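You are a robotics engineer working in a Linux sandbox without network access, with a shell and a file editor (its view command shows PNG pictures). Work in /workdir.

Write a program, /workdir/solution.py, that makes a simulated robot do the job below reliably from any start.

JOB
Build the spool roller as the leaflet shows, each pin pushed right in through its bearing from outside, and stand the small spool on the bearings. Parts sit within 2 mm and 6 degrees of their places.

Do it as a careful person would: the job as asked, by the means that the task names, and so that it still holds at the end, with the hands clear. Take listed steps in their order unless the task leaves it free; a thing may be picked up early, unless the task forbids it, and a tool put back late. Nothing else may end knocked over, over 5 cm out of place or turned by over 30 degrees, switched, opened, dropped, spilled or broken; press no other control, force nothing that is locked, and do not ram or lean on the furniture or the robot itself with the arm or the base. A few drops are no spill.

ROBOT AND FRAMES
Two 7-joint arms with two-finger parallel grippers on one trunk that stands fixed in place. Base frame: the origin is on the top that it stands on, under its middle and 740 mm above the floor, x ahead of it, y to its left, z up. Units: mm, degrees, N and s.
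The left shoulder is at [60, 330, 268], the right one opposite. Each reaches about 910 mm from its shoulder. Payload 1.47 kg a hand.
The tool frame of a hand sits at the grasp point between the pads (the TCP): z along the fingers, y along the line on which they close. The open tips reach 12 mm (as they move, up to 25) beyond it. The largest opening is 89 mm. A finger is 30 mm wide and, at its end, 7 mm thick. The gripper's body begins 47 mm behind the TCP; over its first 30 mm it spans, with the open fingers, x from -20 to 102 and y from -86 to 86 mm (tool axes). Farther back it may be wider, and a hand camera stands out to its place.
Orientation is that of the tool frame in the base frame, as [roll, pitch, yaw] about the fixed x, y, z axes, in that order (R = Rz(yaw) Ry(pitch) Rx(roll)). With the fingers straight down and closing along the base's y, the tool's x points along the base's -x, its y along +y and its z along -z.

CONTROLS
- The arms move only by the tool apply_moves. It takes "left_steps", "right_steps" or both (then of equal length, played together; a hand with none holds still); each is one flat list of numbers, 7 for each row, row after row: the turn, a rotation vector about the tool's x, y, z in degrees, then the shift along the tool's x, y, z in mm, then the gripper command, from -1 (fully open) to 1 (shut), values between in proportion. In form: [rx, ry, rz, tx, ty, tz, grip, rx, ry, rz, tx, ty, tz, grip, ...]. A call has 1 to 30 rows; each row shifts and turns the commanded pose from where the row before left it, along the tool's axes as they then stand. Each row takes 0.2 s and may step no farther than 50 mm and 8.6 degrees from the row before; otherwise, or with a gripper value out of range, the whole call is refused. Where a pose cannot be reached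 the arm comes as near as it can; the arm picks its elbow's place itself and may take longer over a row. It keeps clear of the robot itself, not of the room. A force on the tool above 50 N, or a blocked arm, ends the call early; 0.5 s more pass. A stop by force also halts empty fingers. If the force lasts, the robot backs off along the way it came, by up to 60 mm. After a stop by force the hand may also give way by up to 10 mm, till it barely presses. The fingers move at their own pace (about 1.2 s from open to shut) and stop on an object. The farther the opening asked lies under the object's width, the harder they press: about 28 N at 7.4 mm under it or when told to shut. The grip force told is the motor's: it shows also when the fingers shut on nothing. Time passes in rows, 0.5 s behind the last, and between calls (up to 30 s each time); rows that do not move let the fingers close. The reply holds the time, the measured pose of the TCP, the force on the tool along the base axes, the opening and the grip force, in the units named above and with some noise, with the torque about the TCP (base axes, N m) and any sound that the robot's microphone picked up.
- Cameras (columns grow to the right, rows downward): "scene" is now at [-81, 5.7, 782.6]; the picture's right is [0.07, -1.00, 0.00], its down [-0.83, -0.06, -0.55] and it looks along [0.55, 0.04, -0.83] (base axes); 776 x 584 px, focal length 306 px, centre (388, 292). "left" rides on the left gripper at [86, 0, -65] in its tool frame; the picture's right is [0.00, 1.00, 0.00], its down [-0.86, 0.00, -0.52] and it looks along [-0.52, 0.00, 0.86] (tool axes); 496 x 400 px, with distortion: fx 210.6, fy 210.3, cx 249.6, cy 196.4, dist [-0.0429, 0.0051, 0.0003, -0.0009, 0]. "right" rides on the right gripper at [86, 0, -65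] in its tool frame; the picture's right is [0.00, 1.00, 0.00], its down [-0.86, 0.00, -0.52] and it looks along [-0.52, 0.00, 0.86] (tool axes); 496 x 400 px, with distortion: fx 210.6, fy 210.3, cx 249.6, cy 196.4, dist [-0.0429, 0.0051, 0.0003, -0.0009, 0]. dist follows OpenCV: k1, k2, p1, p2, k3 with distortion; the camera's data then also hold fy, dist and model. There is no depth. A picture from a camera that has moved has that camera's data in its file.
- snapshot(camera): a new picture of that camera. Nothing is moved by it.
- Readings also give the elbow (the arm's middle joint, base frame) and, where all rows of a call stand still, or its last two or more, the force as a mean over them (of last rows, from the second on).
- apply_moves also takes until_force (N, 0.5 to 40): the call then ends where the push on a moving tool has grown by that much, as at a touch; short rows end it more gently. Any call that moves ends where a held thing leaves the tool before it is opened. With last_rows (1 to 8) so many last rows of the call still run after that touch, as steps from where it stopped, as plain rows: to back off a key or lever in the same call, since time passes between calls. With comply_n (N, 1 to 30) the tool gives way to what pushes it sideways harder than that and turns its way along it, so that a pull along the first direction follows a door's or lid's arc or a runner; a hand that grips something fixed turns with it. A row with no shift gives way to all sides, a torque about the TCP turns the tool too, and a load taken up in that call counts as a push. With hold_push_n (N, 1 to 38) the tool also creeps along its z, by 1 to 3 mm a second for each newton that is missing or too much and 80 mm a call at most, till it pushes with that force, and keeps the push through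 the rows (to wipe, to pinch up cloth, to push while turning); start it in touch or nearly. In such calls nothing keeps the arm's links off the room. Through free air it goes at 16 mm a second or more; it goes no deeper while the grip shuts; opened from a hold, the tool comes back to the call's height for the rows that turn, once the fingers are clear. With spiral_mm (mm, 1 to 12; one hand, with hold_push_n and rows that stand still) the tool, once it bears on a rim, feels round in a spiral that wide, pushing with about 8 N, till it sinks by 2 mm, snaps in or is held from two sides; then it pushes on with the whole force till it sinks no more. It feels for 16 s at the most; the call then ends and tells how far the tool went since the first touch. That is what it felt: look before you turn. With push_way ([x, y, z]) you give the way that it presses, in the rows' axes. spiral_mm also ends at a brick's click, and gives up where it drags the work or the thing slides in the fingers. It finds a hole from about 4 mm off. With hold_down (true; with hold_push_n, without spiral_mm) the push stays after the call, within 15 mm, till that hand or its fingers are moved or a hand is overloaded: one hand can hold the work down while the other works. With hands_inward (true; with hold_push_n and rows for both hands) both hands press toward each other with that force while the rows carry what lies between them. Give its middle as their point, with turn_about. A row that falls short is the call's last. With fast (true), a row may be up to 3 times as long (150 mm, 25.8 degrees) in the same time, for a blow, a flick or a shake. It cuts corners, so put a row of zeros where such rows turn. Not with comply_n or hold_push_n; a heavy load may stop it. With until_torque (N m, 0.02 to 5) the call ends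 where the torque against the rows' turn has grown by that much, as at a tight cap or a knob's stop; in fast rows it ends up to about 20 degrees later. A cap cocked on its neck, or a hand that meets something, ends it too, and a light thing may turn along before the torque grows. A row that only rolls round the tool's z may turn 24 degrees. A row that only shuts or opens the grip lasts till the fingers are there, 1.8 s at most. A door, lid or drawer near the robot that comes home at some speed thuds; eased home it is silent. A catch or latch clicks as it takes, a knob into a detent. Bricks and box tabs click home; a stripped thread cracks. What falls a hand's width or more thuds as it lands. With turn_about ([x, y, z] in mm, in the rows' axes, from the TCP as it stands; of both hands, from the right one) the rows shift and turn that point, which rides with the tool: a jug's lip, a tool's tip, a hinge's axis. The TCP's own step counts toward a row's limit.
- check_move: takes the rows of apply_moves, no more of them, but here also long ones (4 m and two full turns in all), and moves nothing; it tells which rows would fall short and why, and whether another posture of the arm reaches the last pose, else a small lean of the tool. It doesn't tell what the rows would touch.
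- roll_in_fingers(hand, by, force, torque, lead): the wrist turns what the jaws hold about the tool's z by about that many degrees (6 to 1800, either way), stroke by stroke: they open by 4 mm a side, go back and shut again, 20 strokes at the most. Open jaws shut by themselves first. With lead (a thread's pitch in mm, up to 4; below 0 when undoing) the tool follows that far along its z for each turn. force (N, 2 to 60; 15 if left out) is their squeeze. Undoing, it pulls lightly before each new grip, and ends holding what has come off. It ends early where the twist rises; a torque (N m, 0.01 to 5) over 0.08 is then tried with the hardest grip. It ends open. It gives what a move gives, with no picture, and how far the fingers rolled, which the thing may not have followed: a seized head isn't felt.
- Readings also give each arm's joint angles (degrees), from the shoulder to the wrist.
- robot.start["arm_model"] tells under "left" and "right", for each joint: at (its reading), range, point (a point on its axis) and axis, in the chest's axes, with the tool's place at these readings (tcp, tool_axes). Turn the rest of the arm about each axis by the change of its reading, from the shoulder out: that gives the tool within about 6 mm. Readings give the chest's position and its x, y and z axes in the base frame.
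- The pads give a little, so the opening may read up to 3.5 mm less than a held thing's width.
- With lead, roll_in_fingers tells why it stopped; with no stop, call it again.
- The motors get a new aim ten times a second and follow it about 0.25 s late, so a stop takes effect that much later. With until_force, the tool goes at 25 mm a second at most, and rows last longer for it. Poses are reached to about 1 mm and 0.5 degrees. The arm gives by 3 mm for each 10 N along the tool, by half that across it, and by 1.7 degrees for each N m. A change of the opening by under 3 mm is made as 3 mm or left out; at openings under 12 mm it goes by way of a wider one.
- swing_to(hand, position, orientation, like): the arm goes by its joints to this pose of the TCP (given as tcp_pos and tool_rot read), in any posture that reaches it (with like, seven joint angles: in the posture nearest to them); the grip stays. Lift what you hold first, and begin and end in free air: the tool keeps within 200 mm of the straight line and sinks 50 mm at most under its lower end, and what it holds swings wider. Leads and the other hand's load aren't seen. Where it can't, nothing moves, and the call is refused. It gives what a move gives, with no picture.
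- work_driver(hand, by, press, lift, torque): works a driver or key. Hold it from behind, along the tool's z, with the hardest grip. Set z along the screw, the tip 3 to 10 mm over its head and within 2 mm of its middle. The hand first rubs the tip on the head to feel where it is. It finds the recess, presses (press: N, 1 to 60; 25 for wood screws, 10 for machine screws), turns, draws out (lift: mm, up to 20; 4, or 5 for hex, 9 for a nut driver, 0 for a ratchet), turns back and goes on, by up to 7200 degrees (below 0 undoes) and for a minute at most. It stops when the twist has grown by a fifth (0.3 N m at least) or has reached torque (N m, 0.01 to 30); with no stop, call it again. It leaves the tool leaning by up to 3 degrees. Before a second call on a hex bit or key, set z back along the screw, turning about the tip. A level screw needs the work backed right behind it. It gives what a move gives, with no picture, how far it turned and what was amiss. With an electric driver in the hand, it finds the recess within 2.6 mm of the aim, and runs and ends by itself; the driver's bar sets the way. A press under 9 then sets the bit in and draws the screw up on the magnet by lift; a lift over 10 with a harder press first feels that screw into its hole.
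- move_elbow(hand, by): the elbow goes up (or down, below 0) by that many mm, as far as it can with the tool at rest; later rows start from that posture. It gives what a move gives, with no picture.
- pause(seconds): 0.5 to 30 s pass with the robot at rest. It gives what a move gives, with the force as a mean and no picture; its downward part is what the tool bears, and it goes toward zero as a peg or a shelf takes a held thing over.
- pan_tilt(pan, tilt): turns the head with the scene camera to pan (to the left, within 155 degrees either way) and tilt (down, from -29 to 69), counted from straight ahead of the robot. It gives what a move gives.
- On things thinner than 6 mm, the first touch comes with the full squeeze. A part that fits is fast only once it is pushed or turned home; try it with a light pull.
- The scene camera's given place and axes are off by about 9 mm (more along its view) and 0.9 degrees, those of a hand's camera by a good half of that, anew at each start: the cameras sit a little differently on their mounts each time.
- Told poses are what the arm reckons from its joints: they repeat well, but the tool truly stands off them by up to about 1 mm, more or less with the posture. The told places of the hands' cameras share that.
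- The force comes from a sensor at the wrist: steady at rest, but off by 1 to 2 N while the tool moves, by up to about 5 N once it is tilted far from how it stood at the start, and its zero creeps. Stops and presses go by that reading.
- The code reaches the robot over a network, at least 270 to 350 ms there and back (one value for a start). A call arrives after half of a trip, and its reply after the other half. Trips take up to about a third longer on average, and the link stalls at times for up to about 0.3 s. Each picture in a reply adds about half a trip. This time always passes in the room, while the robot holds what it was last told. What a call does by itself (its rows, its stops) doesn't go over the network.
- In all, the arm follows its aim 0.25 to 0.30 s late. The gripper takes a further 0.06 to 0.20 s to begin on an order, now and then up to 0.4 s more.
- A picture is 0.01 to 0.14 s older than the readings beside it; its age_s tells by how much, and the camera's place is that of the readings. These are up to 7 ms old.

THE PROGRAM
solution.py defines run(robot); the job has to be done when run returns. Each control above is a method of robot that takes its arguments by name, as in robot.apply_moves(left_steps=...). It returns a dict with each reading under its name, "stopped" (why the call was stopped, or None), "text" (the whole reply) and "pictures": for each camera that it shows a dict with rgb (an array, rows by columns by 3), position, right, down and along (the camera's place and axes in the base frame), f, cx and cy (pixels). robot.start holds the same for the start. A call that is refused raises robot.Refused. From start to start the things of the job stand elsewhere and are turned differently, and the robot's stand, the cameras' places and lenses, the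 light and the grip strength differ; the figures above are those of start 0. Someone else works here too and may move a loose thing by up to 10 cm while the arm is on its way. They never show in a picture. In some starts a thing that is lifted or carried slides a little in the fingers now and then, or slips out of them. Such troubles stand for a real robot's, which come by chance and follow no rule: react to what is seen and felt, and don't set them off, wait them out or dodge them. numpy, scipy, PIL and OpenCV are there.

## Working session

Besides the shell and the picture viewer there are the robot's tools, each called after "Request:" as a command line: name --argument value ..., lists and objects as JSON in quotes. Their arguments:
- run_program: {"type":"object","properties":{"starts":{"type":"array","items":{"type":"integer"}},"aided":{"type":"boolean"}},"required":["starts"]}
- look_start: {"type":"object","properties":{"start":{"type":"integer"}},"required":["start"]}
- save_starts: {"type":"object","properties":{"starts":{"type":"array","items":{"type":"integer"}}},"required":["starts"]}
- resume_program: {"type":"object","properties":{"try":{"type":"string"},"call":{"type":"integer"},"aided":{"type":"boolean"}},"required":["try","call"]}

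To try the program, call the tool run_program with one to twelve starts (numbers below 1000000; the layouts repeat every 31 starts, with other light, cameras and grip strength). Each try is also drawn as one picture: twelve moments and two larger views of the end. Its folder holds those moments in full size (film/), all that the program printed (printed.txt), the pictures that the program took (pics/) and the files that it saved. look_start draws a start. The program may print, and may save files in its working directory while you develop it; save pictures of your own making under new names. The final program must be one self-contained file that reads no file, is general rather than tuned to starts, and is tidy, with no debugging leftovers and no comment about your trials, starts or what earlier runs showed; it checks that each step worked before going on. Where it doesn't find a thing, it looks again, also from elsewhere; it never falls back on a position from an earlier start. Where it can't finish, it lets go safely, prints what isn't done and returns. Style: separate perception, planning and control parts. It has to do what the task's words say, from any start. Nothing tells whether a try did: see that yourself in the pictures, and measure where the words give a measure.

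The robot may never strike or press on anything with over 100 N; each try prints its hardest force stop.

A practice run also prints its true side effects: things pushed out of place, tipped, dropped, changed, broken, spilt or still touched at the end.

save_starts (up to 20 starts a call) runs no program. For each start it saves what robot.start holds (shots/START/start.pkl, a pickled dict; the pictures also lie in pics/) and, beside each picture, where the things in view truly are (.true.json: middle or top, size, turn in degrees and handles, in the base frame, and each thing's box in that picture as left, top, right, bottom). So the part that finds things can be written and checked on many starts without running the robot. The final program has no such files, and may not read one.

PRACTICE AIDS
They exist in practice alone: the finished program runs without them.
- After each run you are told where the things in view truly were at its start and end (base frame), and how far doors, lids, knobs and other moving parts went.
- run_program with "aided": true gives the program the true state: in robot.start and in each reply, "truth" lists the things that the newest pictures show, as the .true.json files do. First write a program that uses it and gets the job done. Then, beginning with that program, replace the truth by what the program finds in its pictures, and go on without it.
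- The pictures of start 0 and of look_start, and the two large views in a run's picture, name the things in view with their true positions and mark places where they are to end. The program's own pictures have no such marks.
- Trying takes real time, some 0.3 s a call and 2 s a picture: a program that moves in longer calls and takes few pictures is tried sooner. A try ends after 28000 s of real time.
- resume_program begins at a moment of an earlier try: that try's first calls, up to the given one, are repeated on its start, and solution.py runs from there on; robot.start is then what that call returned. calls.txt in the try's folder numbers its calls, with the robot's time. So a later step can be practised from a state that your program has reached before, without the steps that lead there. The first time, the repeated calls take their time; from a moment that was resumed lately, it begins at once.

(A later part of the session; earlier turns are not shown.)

View /workdir/pics/m.png

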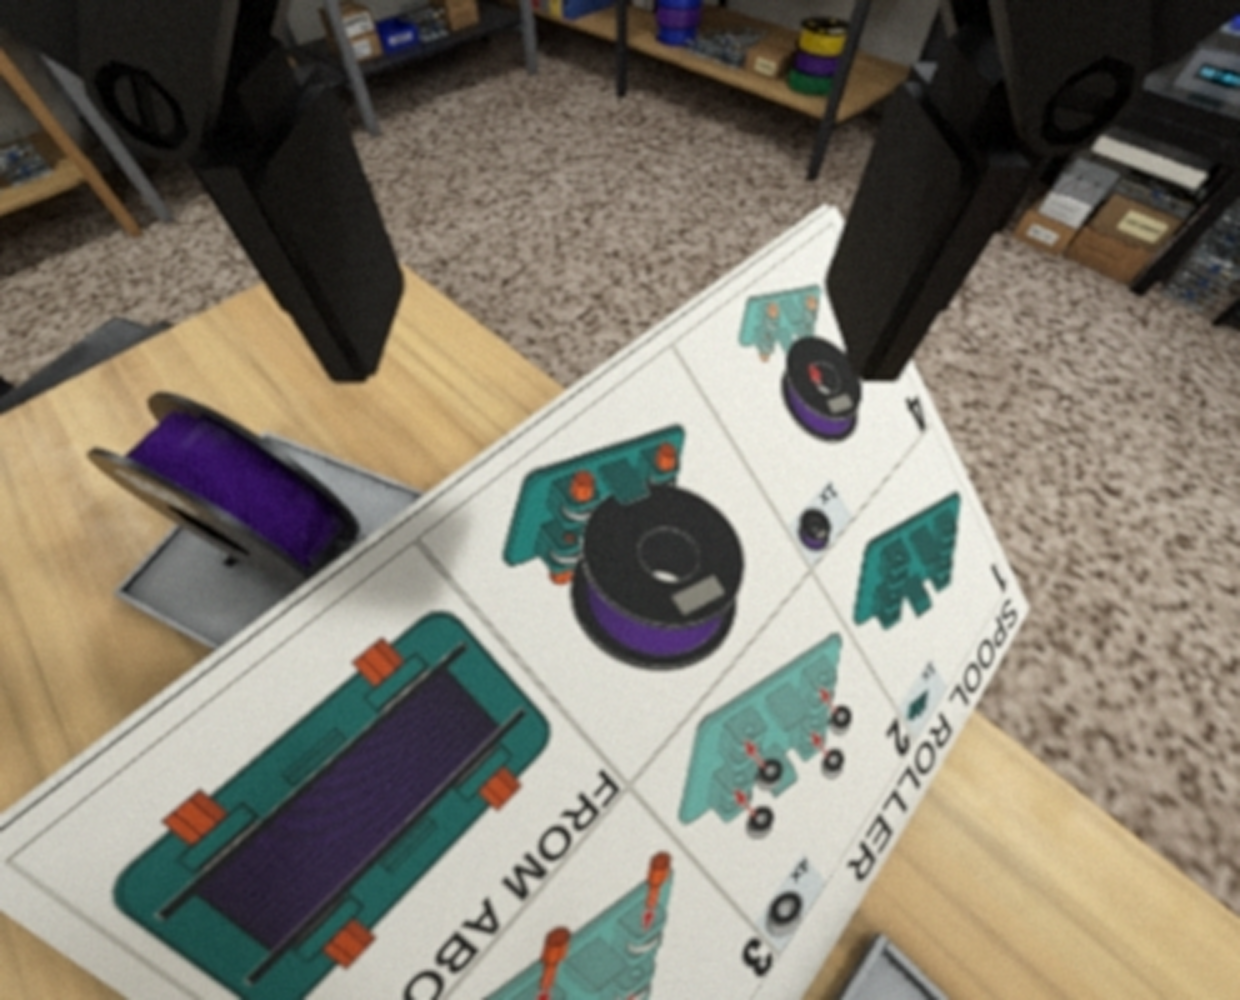

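```bash
cd /workdir; mkdir -p dev; cat > dev/lib0.py <<'E'
import numpy as np, cv2, pickle
from scipy.spatial.transform import Rotation as Rot
def rpy(r): return Rot.from_euler('xyz',r,degrees=True).as_matrix()
def Rz(a): return Rot.from_euler('z',a,degrees=True).as_matrix()
def Ry(a): return Rot.from_euler('y',a,degrees=True).as_matrix()
def Rx(a): return Rot.from_euler('x',a,degrees=True).as_matrix()
DOWN=np.diag([-1.,1,-1])
class R_:
    def __init__(s,robot):
        s.r=robot; s.last=robot.start; s.grip={'left':-1,'right':-1}; s.n=0
    def pose(s,h): return np.array(s.last[h+'_tcp_pos'],float), rpy(s.last[h+'_tool_rot'])
    def rows(s,h,p,R,step=40,ang=8,start=None):
        p0,R0=start or s.pose(h)
        rv=Rot.from_matrix(R0.T@R).as_rotvec(degrees=True)
        n=int(max(1,np.ceil(np.linalg.norm(p-p0)/step),np.ceil(np.linalg.norm(rv)/ang)))
        out=[]
        for i in range(n):
            Ri=R0@Rot.from_rotvec(rv*i/n,degrees=True).as_matrix()
            out.append(list(rv/n)+list(Ri.T@(p-p0)/n)+[s.grip[h]])
        return out
    def go(s,h,p,R,step=40,ang=8,**kw):
        p=np.array(p,float)
        rows=s.rows(h,p,R,step,ang)
        for i in range(0,len(rows),30):
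            s.last=s.r.apply_moves(**{h+'_steps':[float(x) for r in rows[i:i+30] for x in r]},**kw)
        q,Q=s.pose(h)
        print('go',h,p.round(1),'err',(q-p).round(1),Rot.from_matrix(R.T@Q).as_rotvec(degrees=True).round(1),s.last['stopped'],list(s.last['pictures']),s.last[h+'_joint angles'],s.last[h+'_ft_force'],s.last['time_s'])
        return s.last
    def snap(s,cam,name=None):
        r=s.r.snapshot(camera=cam)
        s.n+=1
        pickle.dump(r,open(f'snap_{name or s.n}.pkl','wb'))
        return r
def cam_pose(target,dist,az,el):
    """tool pose that puts the camera at dist from target, looking at it with heading az, el down"""
    R=Rz(az)@Ry(-(90-el)+31.2)@DOWN
    al=R@np.array([-0.5176,0,0.8556])
    c=np.array(target)-al*dist
    return c-R@np.array([86,0,-65.]),R
E
cat dev/lib0.py > solution.py; cat >> solution.py <<'E'
def run(robot):
    r=R_(robot)
    T={}
    for t in robot.start['truth']: T.setdefault(t['name'],[]).append(t)
    b=T['roller base'][0]; c=np.array(b['centre']); 
    print(T)
    yaw=b['yaw']-90
    r.go('left',c+[0,0,100],Rz(yaw)@DOWN); print(r.last['text']); r.snap('left','b1')
    r.go('left',c+[0,0,45],Rz(yaw)@DOWN); r.snap('left','b2')
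    p,R=cam_pose(c,140,yaw,90); r.go('left',p,R); r.snap('left','b3')
    r.go('left',c+[0,0,45],Rz(yaw-45)@DOWN); r.snap('left','b4')
    r.go('left',c+[0,0,45],Rz(yaw-90)@DOWN); r.snap('left','b5')
    r.go('left',c+[0,0,250],Rz(yaw-90)@DOWN)
    p,R=cam_pose([250,36,140],300,180,30); r.go('left',p,R); r.snap('left','l1')
    t=T['roller parts tray'][0]; yaw=t['yaw']-90
    c=np.array(T['axle pin'][1]['centre'])
    r.go('right',c+[0,0,200],Rz(yaw)@DOWN);r.snap('right','p1')
    r.go('right',c+[0,0,40],Rz(yaw)@DOWN);r.snap('right','p2')
    r.go('right',c+[0,0,40],Rz(yaw+90)@DOWN);r.snap('right','p3')
    c=np.array(T['skate bearing'][1]['centre'])
    r.go('right',c+[0,0,40],Rz(yaw+90)@DOWN);r.snap('right','k1')
    r.go('right',c+[0,0,40],Rz(yaw)@DOWN);r.snap('right','k2')
E
```

```text
(no output)
```

Request:
run_program --starts '[2]' --aided true

```text
start 2: the program ran to its end; ended at 30 s after 23 calls; force stops 0; side effects: none; picture: runs/004_start2/film.png
truly, at the start (base frame, mm): roller base middle [499.0, 46.0, 22.0], turned 98.0 degrees; skate bearing middle [424.0, -319.0, 21.0], turned 100.0 degrees; axle pin middle [517.0, -302.0, 11.0], turned 100.0 degrees; skate bearing middle [414.0, -264.0, 21.0], turned 100.0 degrees; axle pin middle [507.0, -247.0, 11.0], turned 100.0 degrees; skate bearing middle [404.0, -209.0, 21.0], turned 100.0 degrees; axle pin middle [487.0, -194.0, 11.0], turned 100.0 degrees; skate bearing middle [394.0, -154.0, 21.0], turned 100.0 degrees; axle pin middle [477.0, -138.0, 11.0], turned 100.0 degrees; small spool middle [452.0, 358.0, 76.0], turned 89.0 degrees; roller parts tray middle [458.0, -227.0, 9.0], turned 100.0 degrees; leaflet middle [203.0, 36.0, 133.0], turned 95.0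 degrees; small spool tray middle [452.0, 358.0, 8.0], turned 89.0 degrees
truly, at the end (base frame, mm): roller base middle [499.0, 46.0, 22.0], turned 98.0 degrees; skate bearing middle [424.0, -319.0, 21.0], turned 100.0 degrees; axle pin middle [517.0, -302.0, 11.0], turned 100.0 degrees; skate bearing middle [414.0, -264.0, 21.0], turned 100.0 degrees; axle pin middle [507.0, -247.0, 11.0], turned 100.0 degrees; skate bearing middle [404.0, -209.0, 21.0], turned 100.0 degrees; axle pin middle [487.0, -194.0, 11.0], turned 100.0 degrees; skate bearing middle [394.0, -154.0, 21.0], turned 100.0 degrees; axle pin middle [477.0, -138.0, 11.0], turned 100.0 degrees; small spool middle [452.0, 358.0, 76.0], turned 89.0 degrees; roller parts tray middle [458.0, -227.0, 9.0], turned 100.0 degrees; leaflet middle [209.0, 6.0, 133.0], turned 97.0 degrees; small spool tray middle [452.0, 358.0, 8.0], turned 89.0 degrees
0, -136.2] [-0.1, 0.1, -0.5] 1.7
time_s: 1.7
left_tcp_pos: [499.5, 46.7, 122.2]
left_tool_rot: [179.9, -0.2, -172.2]
left_ft_force: [-0.1, 0.1, -0.5]
left_torque: [-0.02, 0.0, -0.02]
left_opening: 88.9
left_gripper_force: 0.0
left_joint angles: [21.7, 17.6, 11.9, 113.1, -4.6, 50.0, -136.2]
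left_elbow: [184.0, 268.9, 532.0]
right_tcp_pos: [397.0, -357.5, 275.0]
right_tool_rot: [180.0, 0.1, -180.0]
right_ft_force: [0.0, -0.1, 0.1]
right_torque: [0.01, 0.0, 0.0]
right_opening: 88.9
right_gripper_force: 0.1
right_joint angles: [-55.2, -37.6, 39.6, 134.0, 23.5, 77.7, 152.9]
right_elbow: [4.1, -191.1, 525.0]
left joints allow a turn about the tool's z of: [40.0, -350.0]
chest position: [-0.1, 0.2, 267.9]
chest axes: [[1.0, 0.0, 0.0], [0.0, 1.0, 0.0], [0.0, 0.0, 1.0]]
head pan, tilt: [2.4, 53.6]
go left [499.  46.  67.] err [ 0.3 -0.6 -0.1] [-0.   0.  -0.2] None [] [22.1, 23.2, 11.4, 115.5, -6.7, 41.9, -134.1] [-0.3, 0.1, -0.3] 3.5
go left [538.6  51.6  61.8] err [-0.8  0.   0.3] [ 0.2 -0.2 -0.1] None [] [13.5, 50.3, 15.4, 72.2, 5.2, 84.7, -147.4] [-0.1, 0.4, 0.0] 5.9
go left [499.  46.  67.] err [ 0.6 -0.2 -0.3] [-0.1 -0.1  0.3] None [] [14.2, 24.1, 19.7, 115.4, -11.9, 42.3, -176.2] [0.3, 0.2, 0.2] 8.7
go left [499.  46.  67.] err [-1.7  0.7 -2. ] [ -0.1   0.3 -31.8] stopped in row 4 (left hand): the arm was blocked (upper arm on something outside); the commanded pose is now the measured one [] [-10.0, 31.9, 46.5, 114.5, -31.9, 47.2, -175.4] [-0.1, 0.2, 0.1] 10.7
go left [499.  46. 272.] err [ -0.4  -0.3 -50.5] [-0.1 -0.2 -7.9] None [] [-17.6, 96.0, 125.6, 98.8, -91.1, 125.8, -175.3] [-0.1, 0.7, -0.1] 13.2
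go left [403.1  36.  274.6] err [ 95.6   9.9 -53.1] [ -26.6   20.1 -103.4] None [] [-17.6, 95.8, 125.5, 98.6, -91.1, 125.9, -175.3] [0.1, -0.2, 0.0] 14.3
go right [ 507. -247.  211.] err [0.1 0.  0.2] [-0.   0.1  0.2] None [] [-74.1, -12.6, 80.7, 121.4, 14.3, 61.5, 169.6] [-0.1, -0.1, 0.3] 16.7
go right [ 507. -247.   51.] err [ 0.5 -0.8 -0.5] [-0.  -0.1 -0.1] None [] [-107.6, -31.1, 117.6, 129.2, 41.9, 43.3, 150.6] [-0.1, -0.1, -0.1] 19.1
go right [ 507. -247.   51.] err [-0.2  1.   0.1] [-0.   0.1 -0. ] None [] [-122.7, -21.0, 133.8, 130.8, 25.2, 37.1, 72.5] [-0.2, 0.0, 0.0] 23.1
go right [ 414. -264.   61.] err [-0.5 -0.1 -0.2] [0.1 0.1 0.1] None [] [-110.8, 4.0, 120.4, 151.3, -6.9, 30.7, 95.7] [0.0, 0.2, 0.1] 25.2
go right [ 414. -264.   61.] err [ 0.4 -0.5 -0.4] [-0.1  0.1 -6.7] None [] [-132.7, 2.3, 142.8, 151.1, -2.6, 30.8, 175.6] [0.1, -0.1, 0.1] 29.0
```

```bash
cd /workdir; ls runs/004_start2 runs/004_start2/pics; cat runs/004_start2/calls.txt; head -c 3000 runs/004_start2/printed.txt; cat > dev/mont.py <<'E'
import sys,pickle,numpy as np,cv2
def load(f):
    if f.endswith('.pkl'):
        d=pickle.load(open(f,'rb')); return list(d['pictures'].values())[0]['rgb'][...,::-1]
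    return cv2.imread(f)
sc=float(sys.argv[1]); cols=int(sys.argv[2])
ims=[cv2.resize(load(f),None,fx=sc,fy=sc,interpolation=cv2.INTER_CUBIC) for f in sys.argv[3:]]
h=max(i.shape[0] for i in ims); w=max(i.shape[1] for i in ims)
ims=[cv2.copyMakeBorder(i,0,h-i.shape[0],0,w-i.shape[1],0) for i in ims]
while len(ims)%cols: ims.append(ims[0]*0)
cv2.imwrite('/workdir/pics/m.png',np.vstack([np.hstack(ims[i:i+cols]) for i in range(0,len(ims),cols)]))
E
cd runs/004_start2; python3 ../../dev/mont.py 1.6 2 snap_b1.pkl snap_b2.pkl snap_b3.pkl snap_b4.pkl
```

```text
runs/004_start2:
calls.txt
film
film.png
pics
printed.txt
snap_b1.pkl
snap_b2.pkl
snap_b3.pkl
snap_b4.pkl
snap_b5.pkl
snap_k1.pkl
snap_k2.pkl
snap_l1.pkl
snap_p1.pkl
snap_p2.pkl
snap_p3.pkl
solution.py

runs/004_start2/pics:
000_left.json
000_left.png
000_right.json
000_right.png
000_scene.json
000_scene.png
002_left.json
002_left.png
004_left.json
004_left.png
007_left.json
007_left.png
009_left.json
009_left.png
011_left.json
011_left.png
015_left.json
015_left.png
018_right.json
018_right.png
020_right.json
020_right.png
023_right.json
023_right.png
025_right.json
025_right.png
028_right.json
028_right.png
1 1.7 s apply_moves
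2 2.1 s snapshot
3 3.5 s apply_moves
4 3.9 s snapshot
5 5.9 s apply_moves
6 6.2 s snapshot
7 8.7 s apply_moves
8 9.1 s snapshot
9 10.7 s apply_moves
10 11.1 s snapshot
11 13.2 s apply_moves
12 14.3 s apply_moves
13 14.7 s snapshot
14 16.7 s apply_moves
15 17.1 s snapshot
16 19.1 s apply_moves
17 19.5 s snapshot
18 23.1 s apply_moves
19 23.4 s snapshot
20 25.2 s apply_moves
21 25.5 s snapshot
22 29.0 s apply_moves
23 29.3 s snapshot
{'roller base': [{'name': 'roller base', 'centre': [499.0, 46.0, 22.0], 'size': [150.0, 86.0, 44.0], 'yaw': 98.0, 'tilt': 0, 'foot_top_z': [0.0, 44.0]}], 'skate bearing': [{'name': 'skate bearing', 'centre': [424.0, -319.0, 21.0], 'size': [22.0, 22.0, 7.0], 'yaw': 100.0, 'tilt': 90, 'foot_top_z': [10.0, 32.0]}, {'name': 'skate bearing', 'centre': [414.0, -264.0, 21.0], 'size': [22.0, 22.0, 7.0], 'yaw': 100.0, 'tilt': 90, 'foot_top_z': [10.0, 32.0]}, {'name': 'skate bearing', 'centre': [404.0, -209.0, 21.0], 'size': [22.0, 22.0, 7.0], 'yaw': 100.0, 'tilt': 90, 'foot_top_z': [10.0, 32.0]}, {'name': 'skate bearing', 'centre': [394.0, -154.0, 21.0], 'size': [22.0, 22.0, 7.0], 'yaw': 100.0, 'tilt': 90, 'foot_top_z': [10.0, 32.0]}], 'axle pin': [{'name': 'axle pin', 'centre': [517.0, -302.0, 11.0], 'size': [15.0, 15.0, 38.0], 'yaw': 100.0, 'tilt': 90, 'foot_top_z': [4.0, 19.0]}, {'name': 'axle pin', 'centre': [507.0, -247.0, 11.0], 'size': [15.0, 15.0, 38.0], 'yaw': 100.0, 'tilt': 90, 'foot_top_z': [4.0, 19.0]}, {'name': 'axle pin', 'centre': [487.0, -194.0, 11.0], 'size': [15.0, 15.0, 38.0], 'yaw': 100.0, 'tilt': 90, 'foot_top_z': [4.0, 19.0]}, {'name': 'axle pin', 'centre': [477.0, -138.0, 11.0], 'size': [15.0, 15.0, 38.0], 'yaw': 100.0, 'tilt': 90, 'foot_top_z': [4.0, 19.0]}], 'small spool': [{'name': 'small spool', 'centre': [452.0, 358.0, 76.0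], 'size': [140.0, 140.0, 46.0], 'yaw': 89.0, 'tilt': 90, 'foot_top_z': [6.0, 146.0]}], 'roller parts tray': [{'name': 'roller parts tray', 'centre': [458.0, -227.0, 9.0], 'size': [260.0, 200.0, 19.0], 'yaw': 100.0, 'tilt': 0, 'foot_top_z': [0.0, 19.0]}], 'leaflet': [{'name': 'leaflet', 'centre': [203.0, 36.0, 133.0], 'size': [420.0, 193.0, 265.0], 'yaw': 95.0, 'tilt': 0, 'foot_top_z': [0.0, 265.0]}], 'small spool tray': [{'name': 'small spool tray', 'centre': [452.0, 358.0, 8.0], 'size': [200.0, 160.0, 15.0], 'yaw': 89.0, 'tilt': 0, 'foot_top_z': [0.0, 15.0]}]}
go left [499.  46. 122.] err [0.5 0.7 0.2] [-0.1  0.2  0.2] None [] [21.7, 17.6, 11.9, 113.1, -4.6, 50.0, -136.2] [-0.1, 0.1, -0.5] 1.7
time_s: 1.7
left_tcp_pos: [499.5, 46.7, 122.2]
left_tool_rot: [179.9, -0.2, -172.2]
left_ft_force: [-0.1, 0.1, -0.5]
left_torque: [-0.02, 0.0, -0.02]
left_opening: 88.9
left_gripper_force: 0.0
left_joint angles: [21.7, 17.6, 11.9, 113.1, -4.6, 50.0, -136.2]
left_elbow: [184.0, 268.9, 532.0]
right_tcp_pos: [397.0, -357.5, 275.0]
right_tool_rot: [180.0, 0.1, -180.0]
right_ft_force: [0.0, -0.1, 0.1]
right_torque: [0.01, 0.0, 0.0]
right_opening: 88.9
right_gripper_force: 0.1
right_joint angles: [-55.2, -37.6, 39.6, 134.0, 23.5, 77.7, 152.9]
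right_elbow: [4.1, -191.1, 525.0]
left joints allow a turn about the tool's z of: [40.0, -350.0]
chest position: [-0.1, 0.2, 267.9]
chest axes: [[1.0, 0.0, 0.0], [0.0, 1.0, 0.0], [0.0, 0.0, 1.0]]
head pan, tilt: [2.4, 53.6]
go left [499.  46.  67.] err [ 0.3 -0.6 -0.1] [-0.   0.  -0.2] None [] [22.1, 23.2, 11.4, 115.5, -6.7, 41.9, -134.1] [-0.3, 0.1, -0.3] 3.5
go left [538.6  51.6  61.
```

View /workdir/pics/m.png

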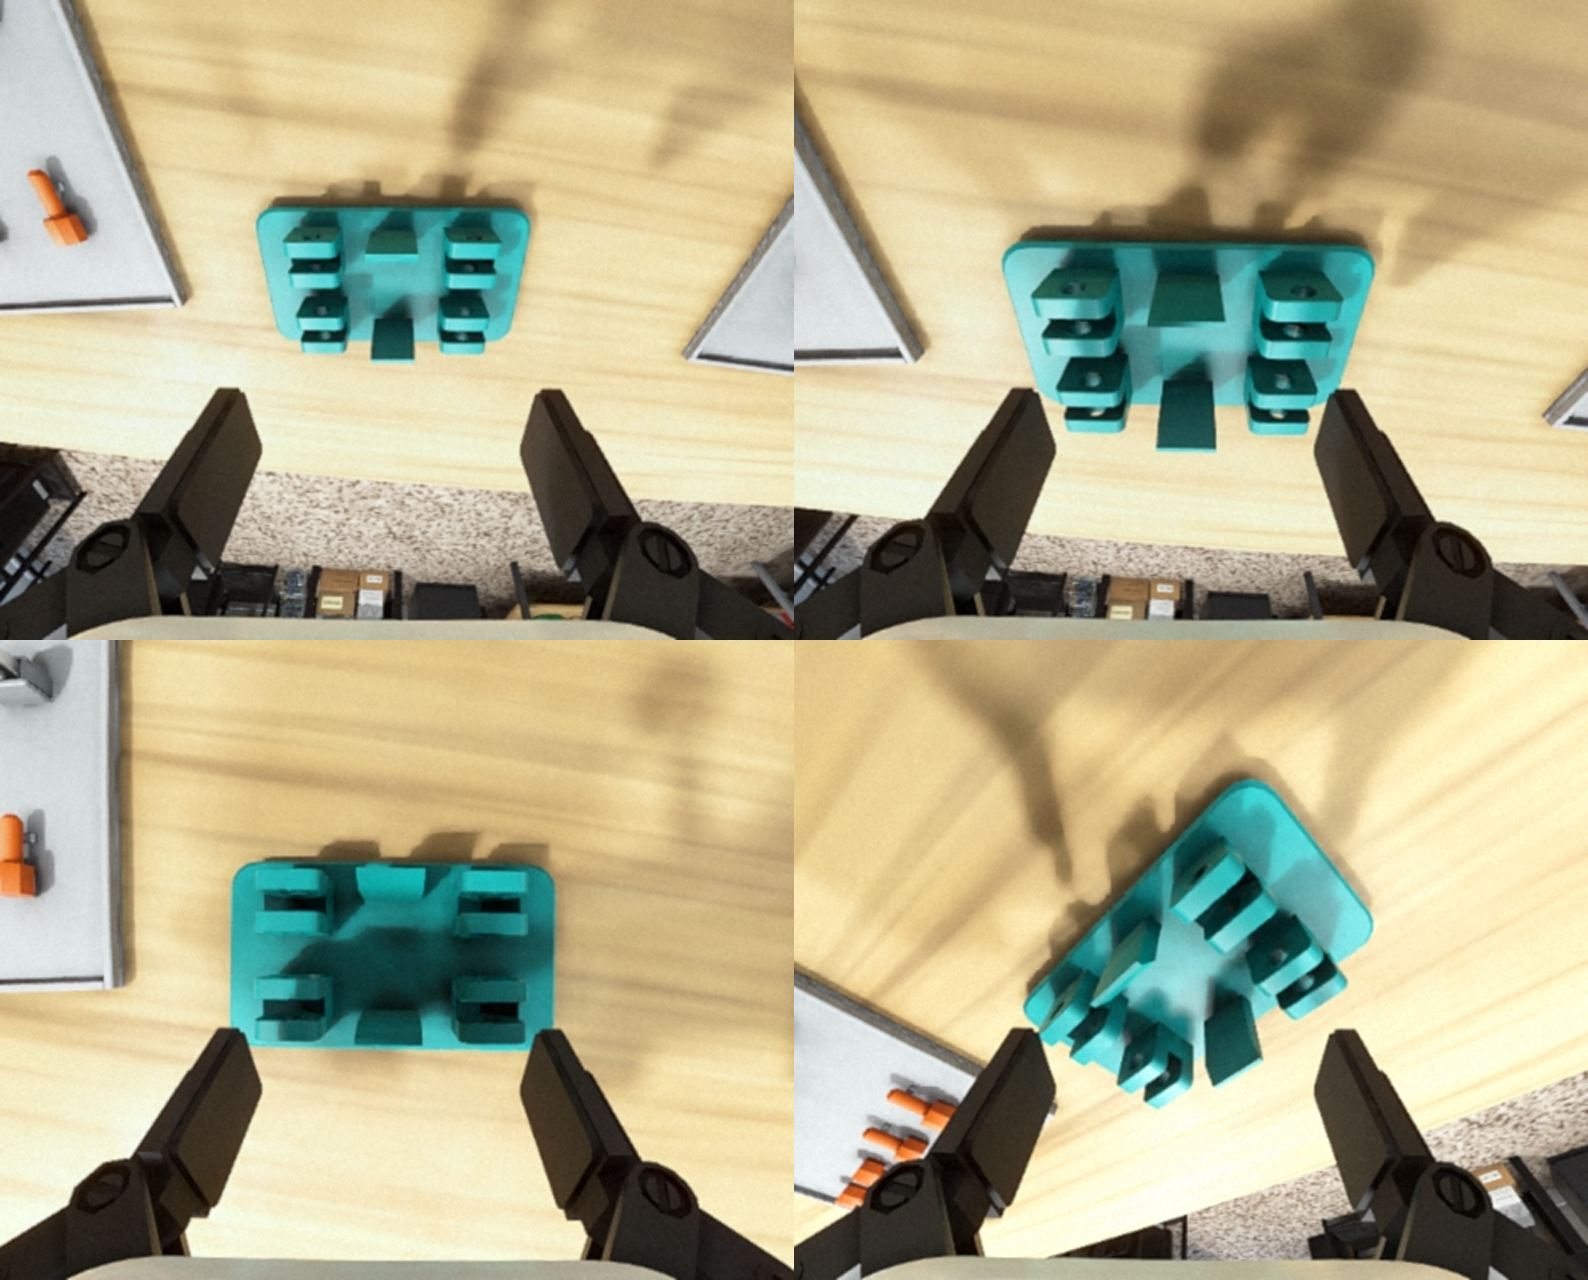

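View /workdir/runs/004_start2/film.png

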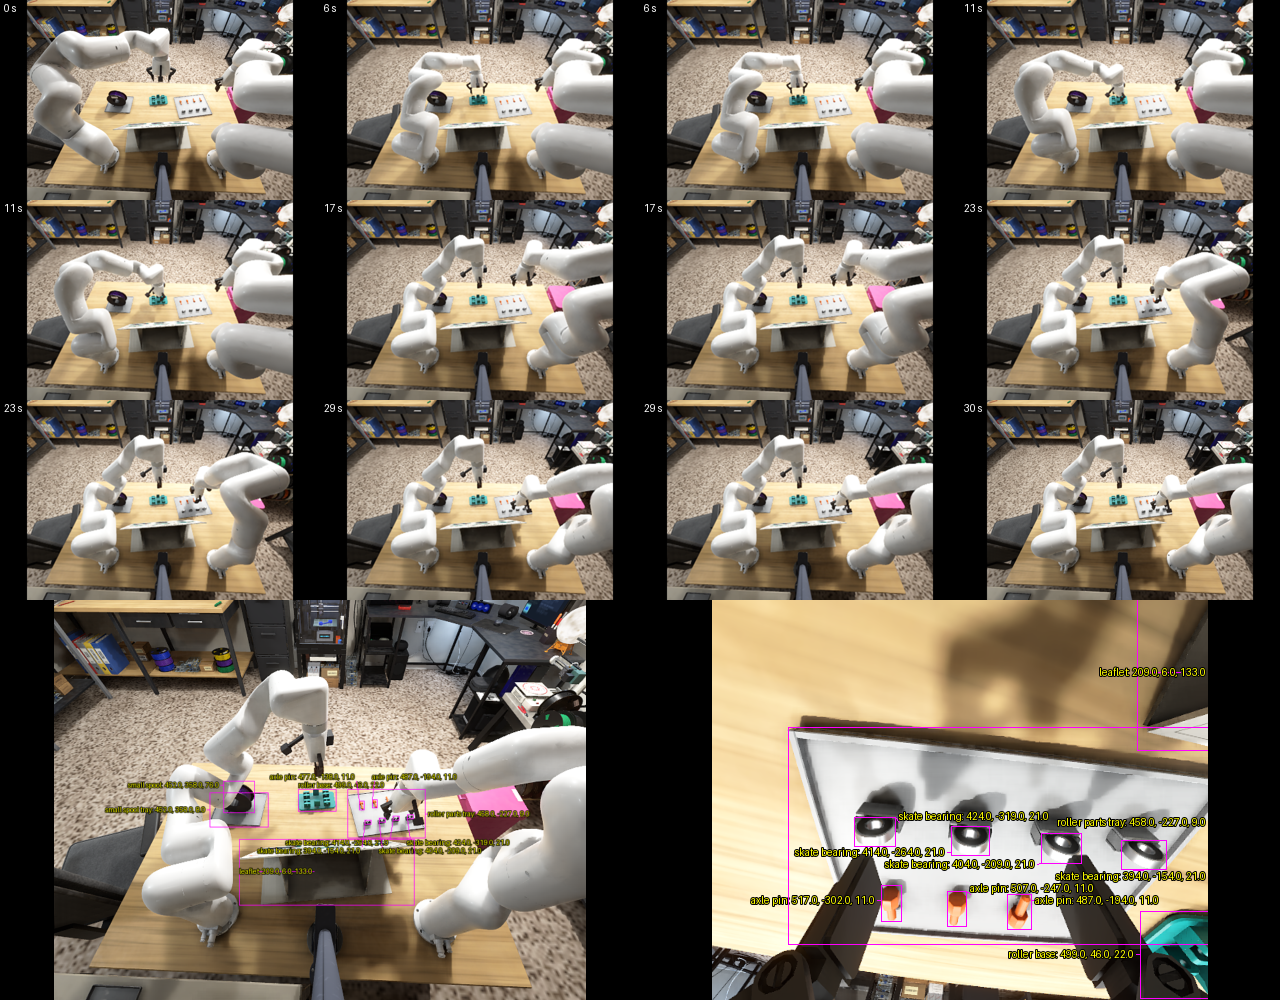

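```bash
cd /workdir/runs/004_start2; python3 ../../dev/mont.py 1.6 2 snap_p2.pkl snap_p3.pkl snap_k1.pkl snap_k2.pkl; cat pics/020_right.json; ls film
```

```text
{"position": [421.5, -262.7, 115.1], "right": [-0.1765, 0.9844, -0.0], "down": [0.8416, 0.1509, 0.5186], "along": [0.5105, 0.0915, -0.855], "f": 210.6, "cx": 249.6, "cy": 196.4, "fy": 210.3, "dist": [-0.0429, 0.0051, 0.0003, -0.0009, 0], "model": "radial", "age_s": 0.024}00_0s.png
01_6s.png
02_6s.png
03_11s.png
04_11s.png
05_17s.png
06_17s.png
07_23s.png
08_23s.png
09_29s.png
10_29s.png
11_30s.png
```

View /workdir/pics/m.png

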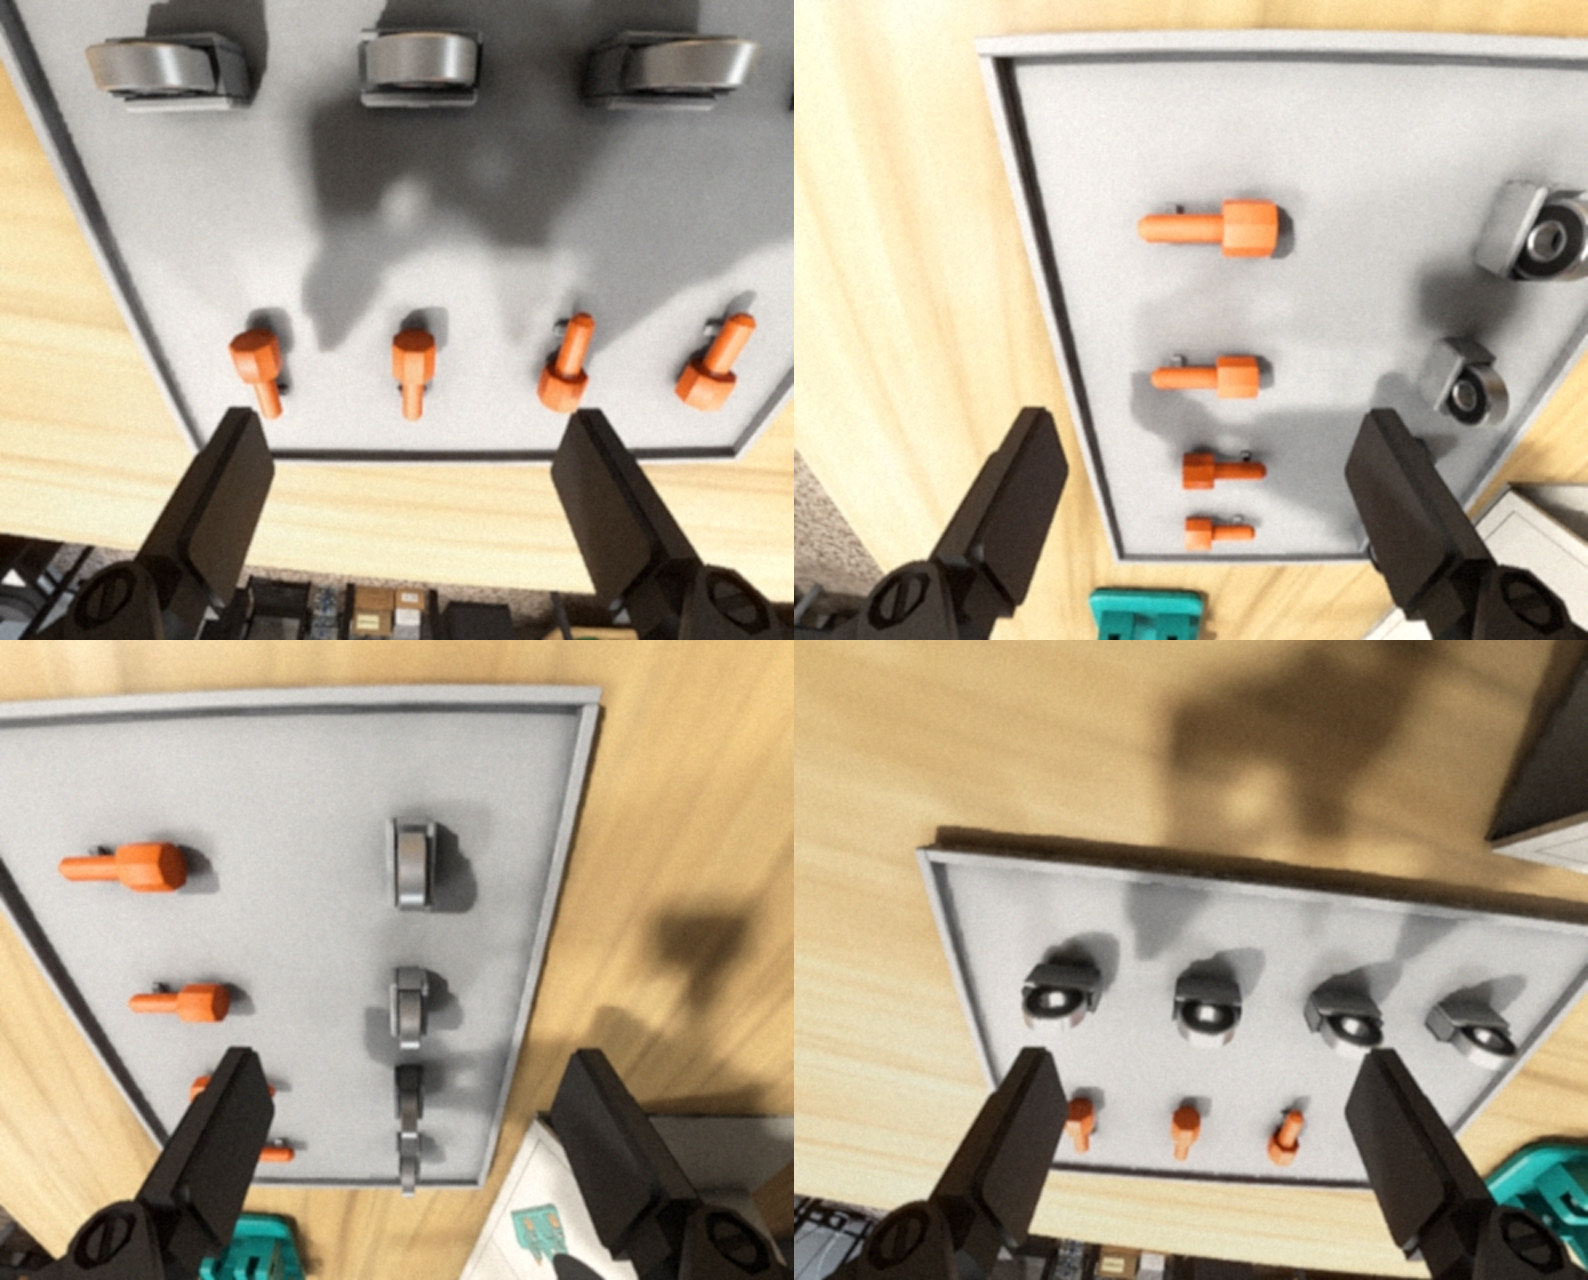

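```bash
cd /workdir; cat > dev/kin0.py <<'E'
class Kin:
    def __init__(s,start,h):
        m=start['arm_model'][h]; s.h=h
        c=np.array(start['chest position'],float)
        s.at=np.array(m['at']); s.rng=np.array(m['range']); s.pt=np.array(m['point'])+c
        s.ax=np.array(m['axis']); s.ax/=np.linalg.norm(s.ax,axis=1)[:,None]
        s.tcp=np.array(m['tcp'])+c; s.R=Rot.from_matrix(np.array(m['tool_axes']).T).as_matrix()
    def fk(s,q):
        Rs=Rot.from_rotvec(s.ax*np.radians(np.array(q)-s.at)[:,None]).as_matrix()
        R=np.eye(3);t=np.zeros(3);P=[];A=[]
        for i in range(7):
            P.append(R@s.pt[i]+t);A.append(R@s.ax[i])
            t=t+R@(s.pt[i]-Rs[i]@s.pt[i]);R=R@Rs[i]
        return R@s.tcp+t,R@s.R,np.array(P),np.array(A)
    def ik(s,p,R,j3=0.):
        best=None
        sg=-1 if s.h=='left' else 1
        az=np.degrees(np.arctan2(p[1]-s.pt[0][1],p[0]-s.pt[0][0]))
        for j7 in (-120,0,120):
            q=np.array([sg*az,10,j3,100,0,70,j7],float)
            idx=[0,1,3,4,5,6]
            for it in range(60):
                p0,R0,P,A=s.fk(q)
                e=np.r_[p-p0,200*Rot.from_matrix(R@R0.T).as_rotvec()]
                if np.abs(e).max()<.02: break
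                J=np.vstack([np.cross(A,p0-P).T,200*A.T])[:,idx]
                d=np.degrees(np.linalg.solve(J.T@J+25*np.eye(6),J.T@e))
                q[idx]+=d*min(1,20/np.abs(d).max())
            else: continue
            q=(q+180)%360-180
            if np.all(q>s.rng[:,0]) and np.all(q<s.rng[:,1]): return q
        return None
E
python3 - <<'E'
import pickle
exec(open('dev/lib0.py').read()); exec(open('dev/kin0.py').read())
d=pickle.load(open('shots/2/start.pkl','rb'))
np.set_printoptions(precision=1,suppress=True,linewidth=150)
for h in ('left','right'):
    k=Kin(d,h)
    print(k.fk(np.zeros(7)))
    for yaw in range(0,360,45): print(h,yaw,k.ik(np.array([499,46,60.]),Rz(yaw)@DOWN))
k=Kin(d,'left'); print(k.fk([-10.0, 31.9, 46.5, 114.5, -31.9, 47.2, -175.4]))
E
python3 dev/mont.py 1.3 2 runs/004_start2/film/00_0s.png runs/004_start2/film/03_11s.png
```

```text
(array([ -41.2,  330.2, 1150.2]), array([[-1., -0.,  0.],
       [ 0., -1.,  0.],
       [ 0.,  0.,  1.]]), array([[  59.9,  330.2,  267.9],
       [  59.9,  330.2,  267.9],
       [  59.9,  330.2,  560.9],
       [ 112.4,  330.2,  560.9],
       [  35. ,  330.2,  903.4],
       [  35. ,  330.2,  903.4],
       [ -41.1,  330.2, 1000.4]]), array([[ 0.,  0., -1.],
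       [ 0.,  1.,  0.],
       [-0., -0., -1.],
       [ 0.,  1., -0.],
       [-0., -0., -1.],
       [-0.,  1., -0.],
       [-0., -0., -1.]]))
left 0 [  32.9   23.5    0.   115.8    0.    40.7 -147.1]
left 45 [  32.9   23.5    0.   115.8    0.    40.7 -102.1]
left 90 [ 32.9  23.5   0.  115.8   0.   40.7 -57.1]
left 135 [ 32.9  23.5   0.  115.8   0.   40.7 -12.1]
left 180 [ 32.9  23.4   0.  115.8   0.   40.7  32.9]
left 225 [ 32.9  23.4   0.  115.8   0.   40.7  77.9]
left 270 [ 32.9  23.5   0.  115.8   0.   40.7 122.9]
left 315 [ 32.9  23.5   0.  115.8   0.   40.7 167.9]
(array([ -41.2, -329.9, 1150.2]), array([[-1., -0., -0.],
       [ 0., -1., -0.],
       [-0., -0.,  1.]]), array([[  59.9, -329.8,  267.9],
       [  59.9, -329.8,  267.9],
       [  60. , -329.8,  560.9],
       [ 112.4, -329.8,  560.9],
       [  34.9, -329.9,  903.4],
       [  34.9, -329.9,  903.4],
       [ -41.2, -329.8, 1000.4]]), array([[ 0.,  0.,  1.],
       [ 0.,  1.,  0.],
       [-0., -0.,  1.],
       [ 0.,  1.,  0.],
       [-0., -0.,  1.],
       [ 0.,  1.,  0.],
       [-0., -0.,  1.]]))
right 0 [  40.6   32.3    0.   101.5    0.    46.3 -139.4]
right 45 None
right 90 [ 40.6  32.3   0.  101.4   0.   46.3 130.6]
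right 135 [ 40.6  32.3   0.  101.4   0.   46.3  85.6]
right 180 [ 40.6  32.3   0.  101.5   0.   46.3  40.6]
right 225 [ 40.6  32.3   0.  101.5   0.   46.3  -4.4]
right 270 [ 40.6  32.3   0.  101.5   0.   46.3 -49.4]
right 315 [ 40.6  32.2   0.  101.5   0.   46.3 -94.4]
(array([497. ,  47. ,  64.7]), array([[-0.6,  0.8, -0. ],
       [ 0.8,  0.6,  0. ],
       [ 0. ,  0. , -1. ]]), array([[ 59.9, 330.2, 267.9],
       [ 59.9, 330.2, 267.9],
       [212.4, 357.1, 516.6],
       [249.3, 324.9, 497.6],
       [453.2, 107.6, 311.8],
       [453.2, 107.6, 311.8],
       [497. ,  46. , 214.5]]), array([[ 0. ,  0. , -1. ],
       [-0.2,  1. ,  0. ],
       [-0.5, -0.1, -0.8],
       [ 0.5,  0.8, -0.4],
       [-0.4,  0.6,  0.7],
       [ 0.8,  0.6,  0. ],
       [ 0. , -0. ,  1. ]]))
```

View /workdir/pics/m.png

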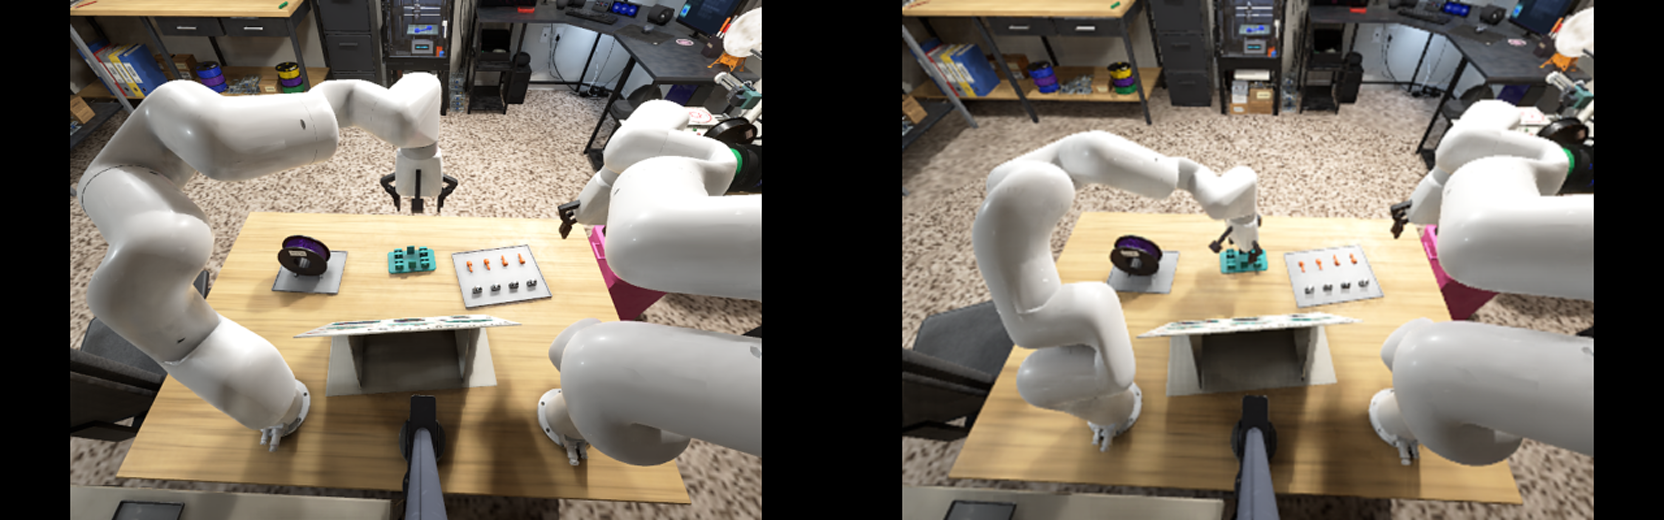

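```bash
cd /workdir; cat >> dev/kin0.py <<'E'
def swing(r,h,p,R,j3=0):
    k=Kin(r.r.start,h); p=np.array(p,float); q=k.ik(p,R,j3)
    if q is None: print('no ik',p); return False
    try:
        r.last=r.r.swing_to(hand=h,position=[float(x) for x in p],orientation=[float(x) for x in Rot.from_matrix(R).as_euler('xyz',degrees=True)],like=[float(x) for x in q])
    except r.r.Refused as e:
        print('refused',e); return False
    a,Q=r.pose(h)
    print('swing',h,p.round(1),'err',(a-p).round(1),Rot.from_matrix(R.T@Q).as_rotvec(degrees=True).round(1),r.last['stopped'],q.round(0),r.last[h+'_joint angles'],r.last['time_s'])
    return True
def setgrip(r,h,g):
    r.grip[h]=g
    r.last=r.r.apply_moves(**{h+'_steps':[0,0,0,0,0,0,g]})
    print('grip',g,r.last[h+'_opening'],r.last[h+'_gripper_force'],r.last['time_s'])
E
cat dev/lib0.py dev/kin0.py > solution.py; cat >> solution.py <<'E'
def run(robot):
    r=R_(robot)
    T={}
    for t in robot.start['truth']: T.setdefault(t['name'],[]).append(t)
    b=T['roller base'][0]; c=np.array(b['centre']); 
    yaw=b['yaw']-90
    swing(r,'right',[350,-500,300],Rz(180)@DOWN)
    i=0
    for az in (45,90,135,180,225,270):
        swing(r,'left',c+[0,0,150],Rz(yaw+az)@DOWN)
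        r.go('left',c+[0,0,50],Rz(yaw+az)@DOWN); r.snap('left',f'b{i}'); i+=1
        p,R=cam_pose(c+[0,0,0],135,yaw+az,88); r.go('left',p+[0,0,10],R); r.snap('left',f'b{i}'); i+=1
        if az in (135,180,225,270):
            p,R=cam_pose(c+[0,0,0],170,yaw+az,50); r.go('left',p+[0,0,50],R);r.go('left',p+[0,0,-5],R); r.snap('left',f'b{i}'); i+=1
        r.go('left',c+[0,0,150],Rz(yaw+az)@DOWN)
    swing(r,'left',c+[0,0,150],Rz(180)@DOWN)
    l=T['leaflet'][0]
    for j,dy in enumerate((-130,0,130)):
        p,R=cam_pose(np.array(l['centre'])+[20,dy,0],190,180,25); r.go('left',p,R); r.snap('left',f'l{j}')
    r.go('left',c+[0,0,250],Rz(180)@DOWN)
    s=T['small spool'][0]; c=np.array(s['centre'])
    for j,az in enumerate((90,135,180,270)):
        swing(r,'left',c+[0,0,200],Rz(s['yaw']-90+az)@DOWN)
        r.go('left',c+[0,0,100]+Rz(s['yaw']-90+az)@[-50,0,0],Rz(s['yaw']-90+az)@DOWN); r.snap('left',f's{j}')
        r.go('left',c+[0,0,200],Rz(s['yaw']-90+az)@DOWN)
    swing(r,'left',[600,60,150],Rz(180)@DOWN)
    r.go('left',[620,80,60],Rz(180)@DOWN)
    for j,g in enumerate((-1,-0.5,0,0.5,0.66,0.84,1)):
        setgrip(r,'left',g); r.snap('left',f'g{j}')
E
```

```text
(no output)
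```

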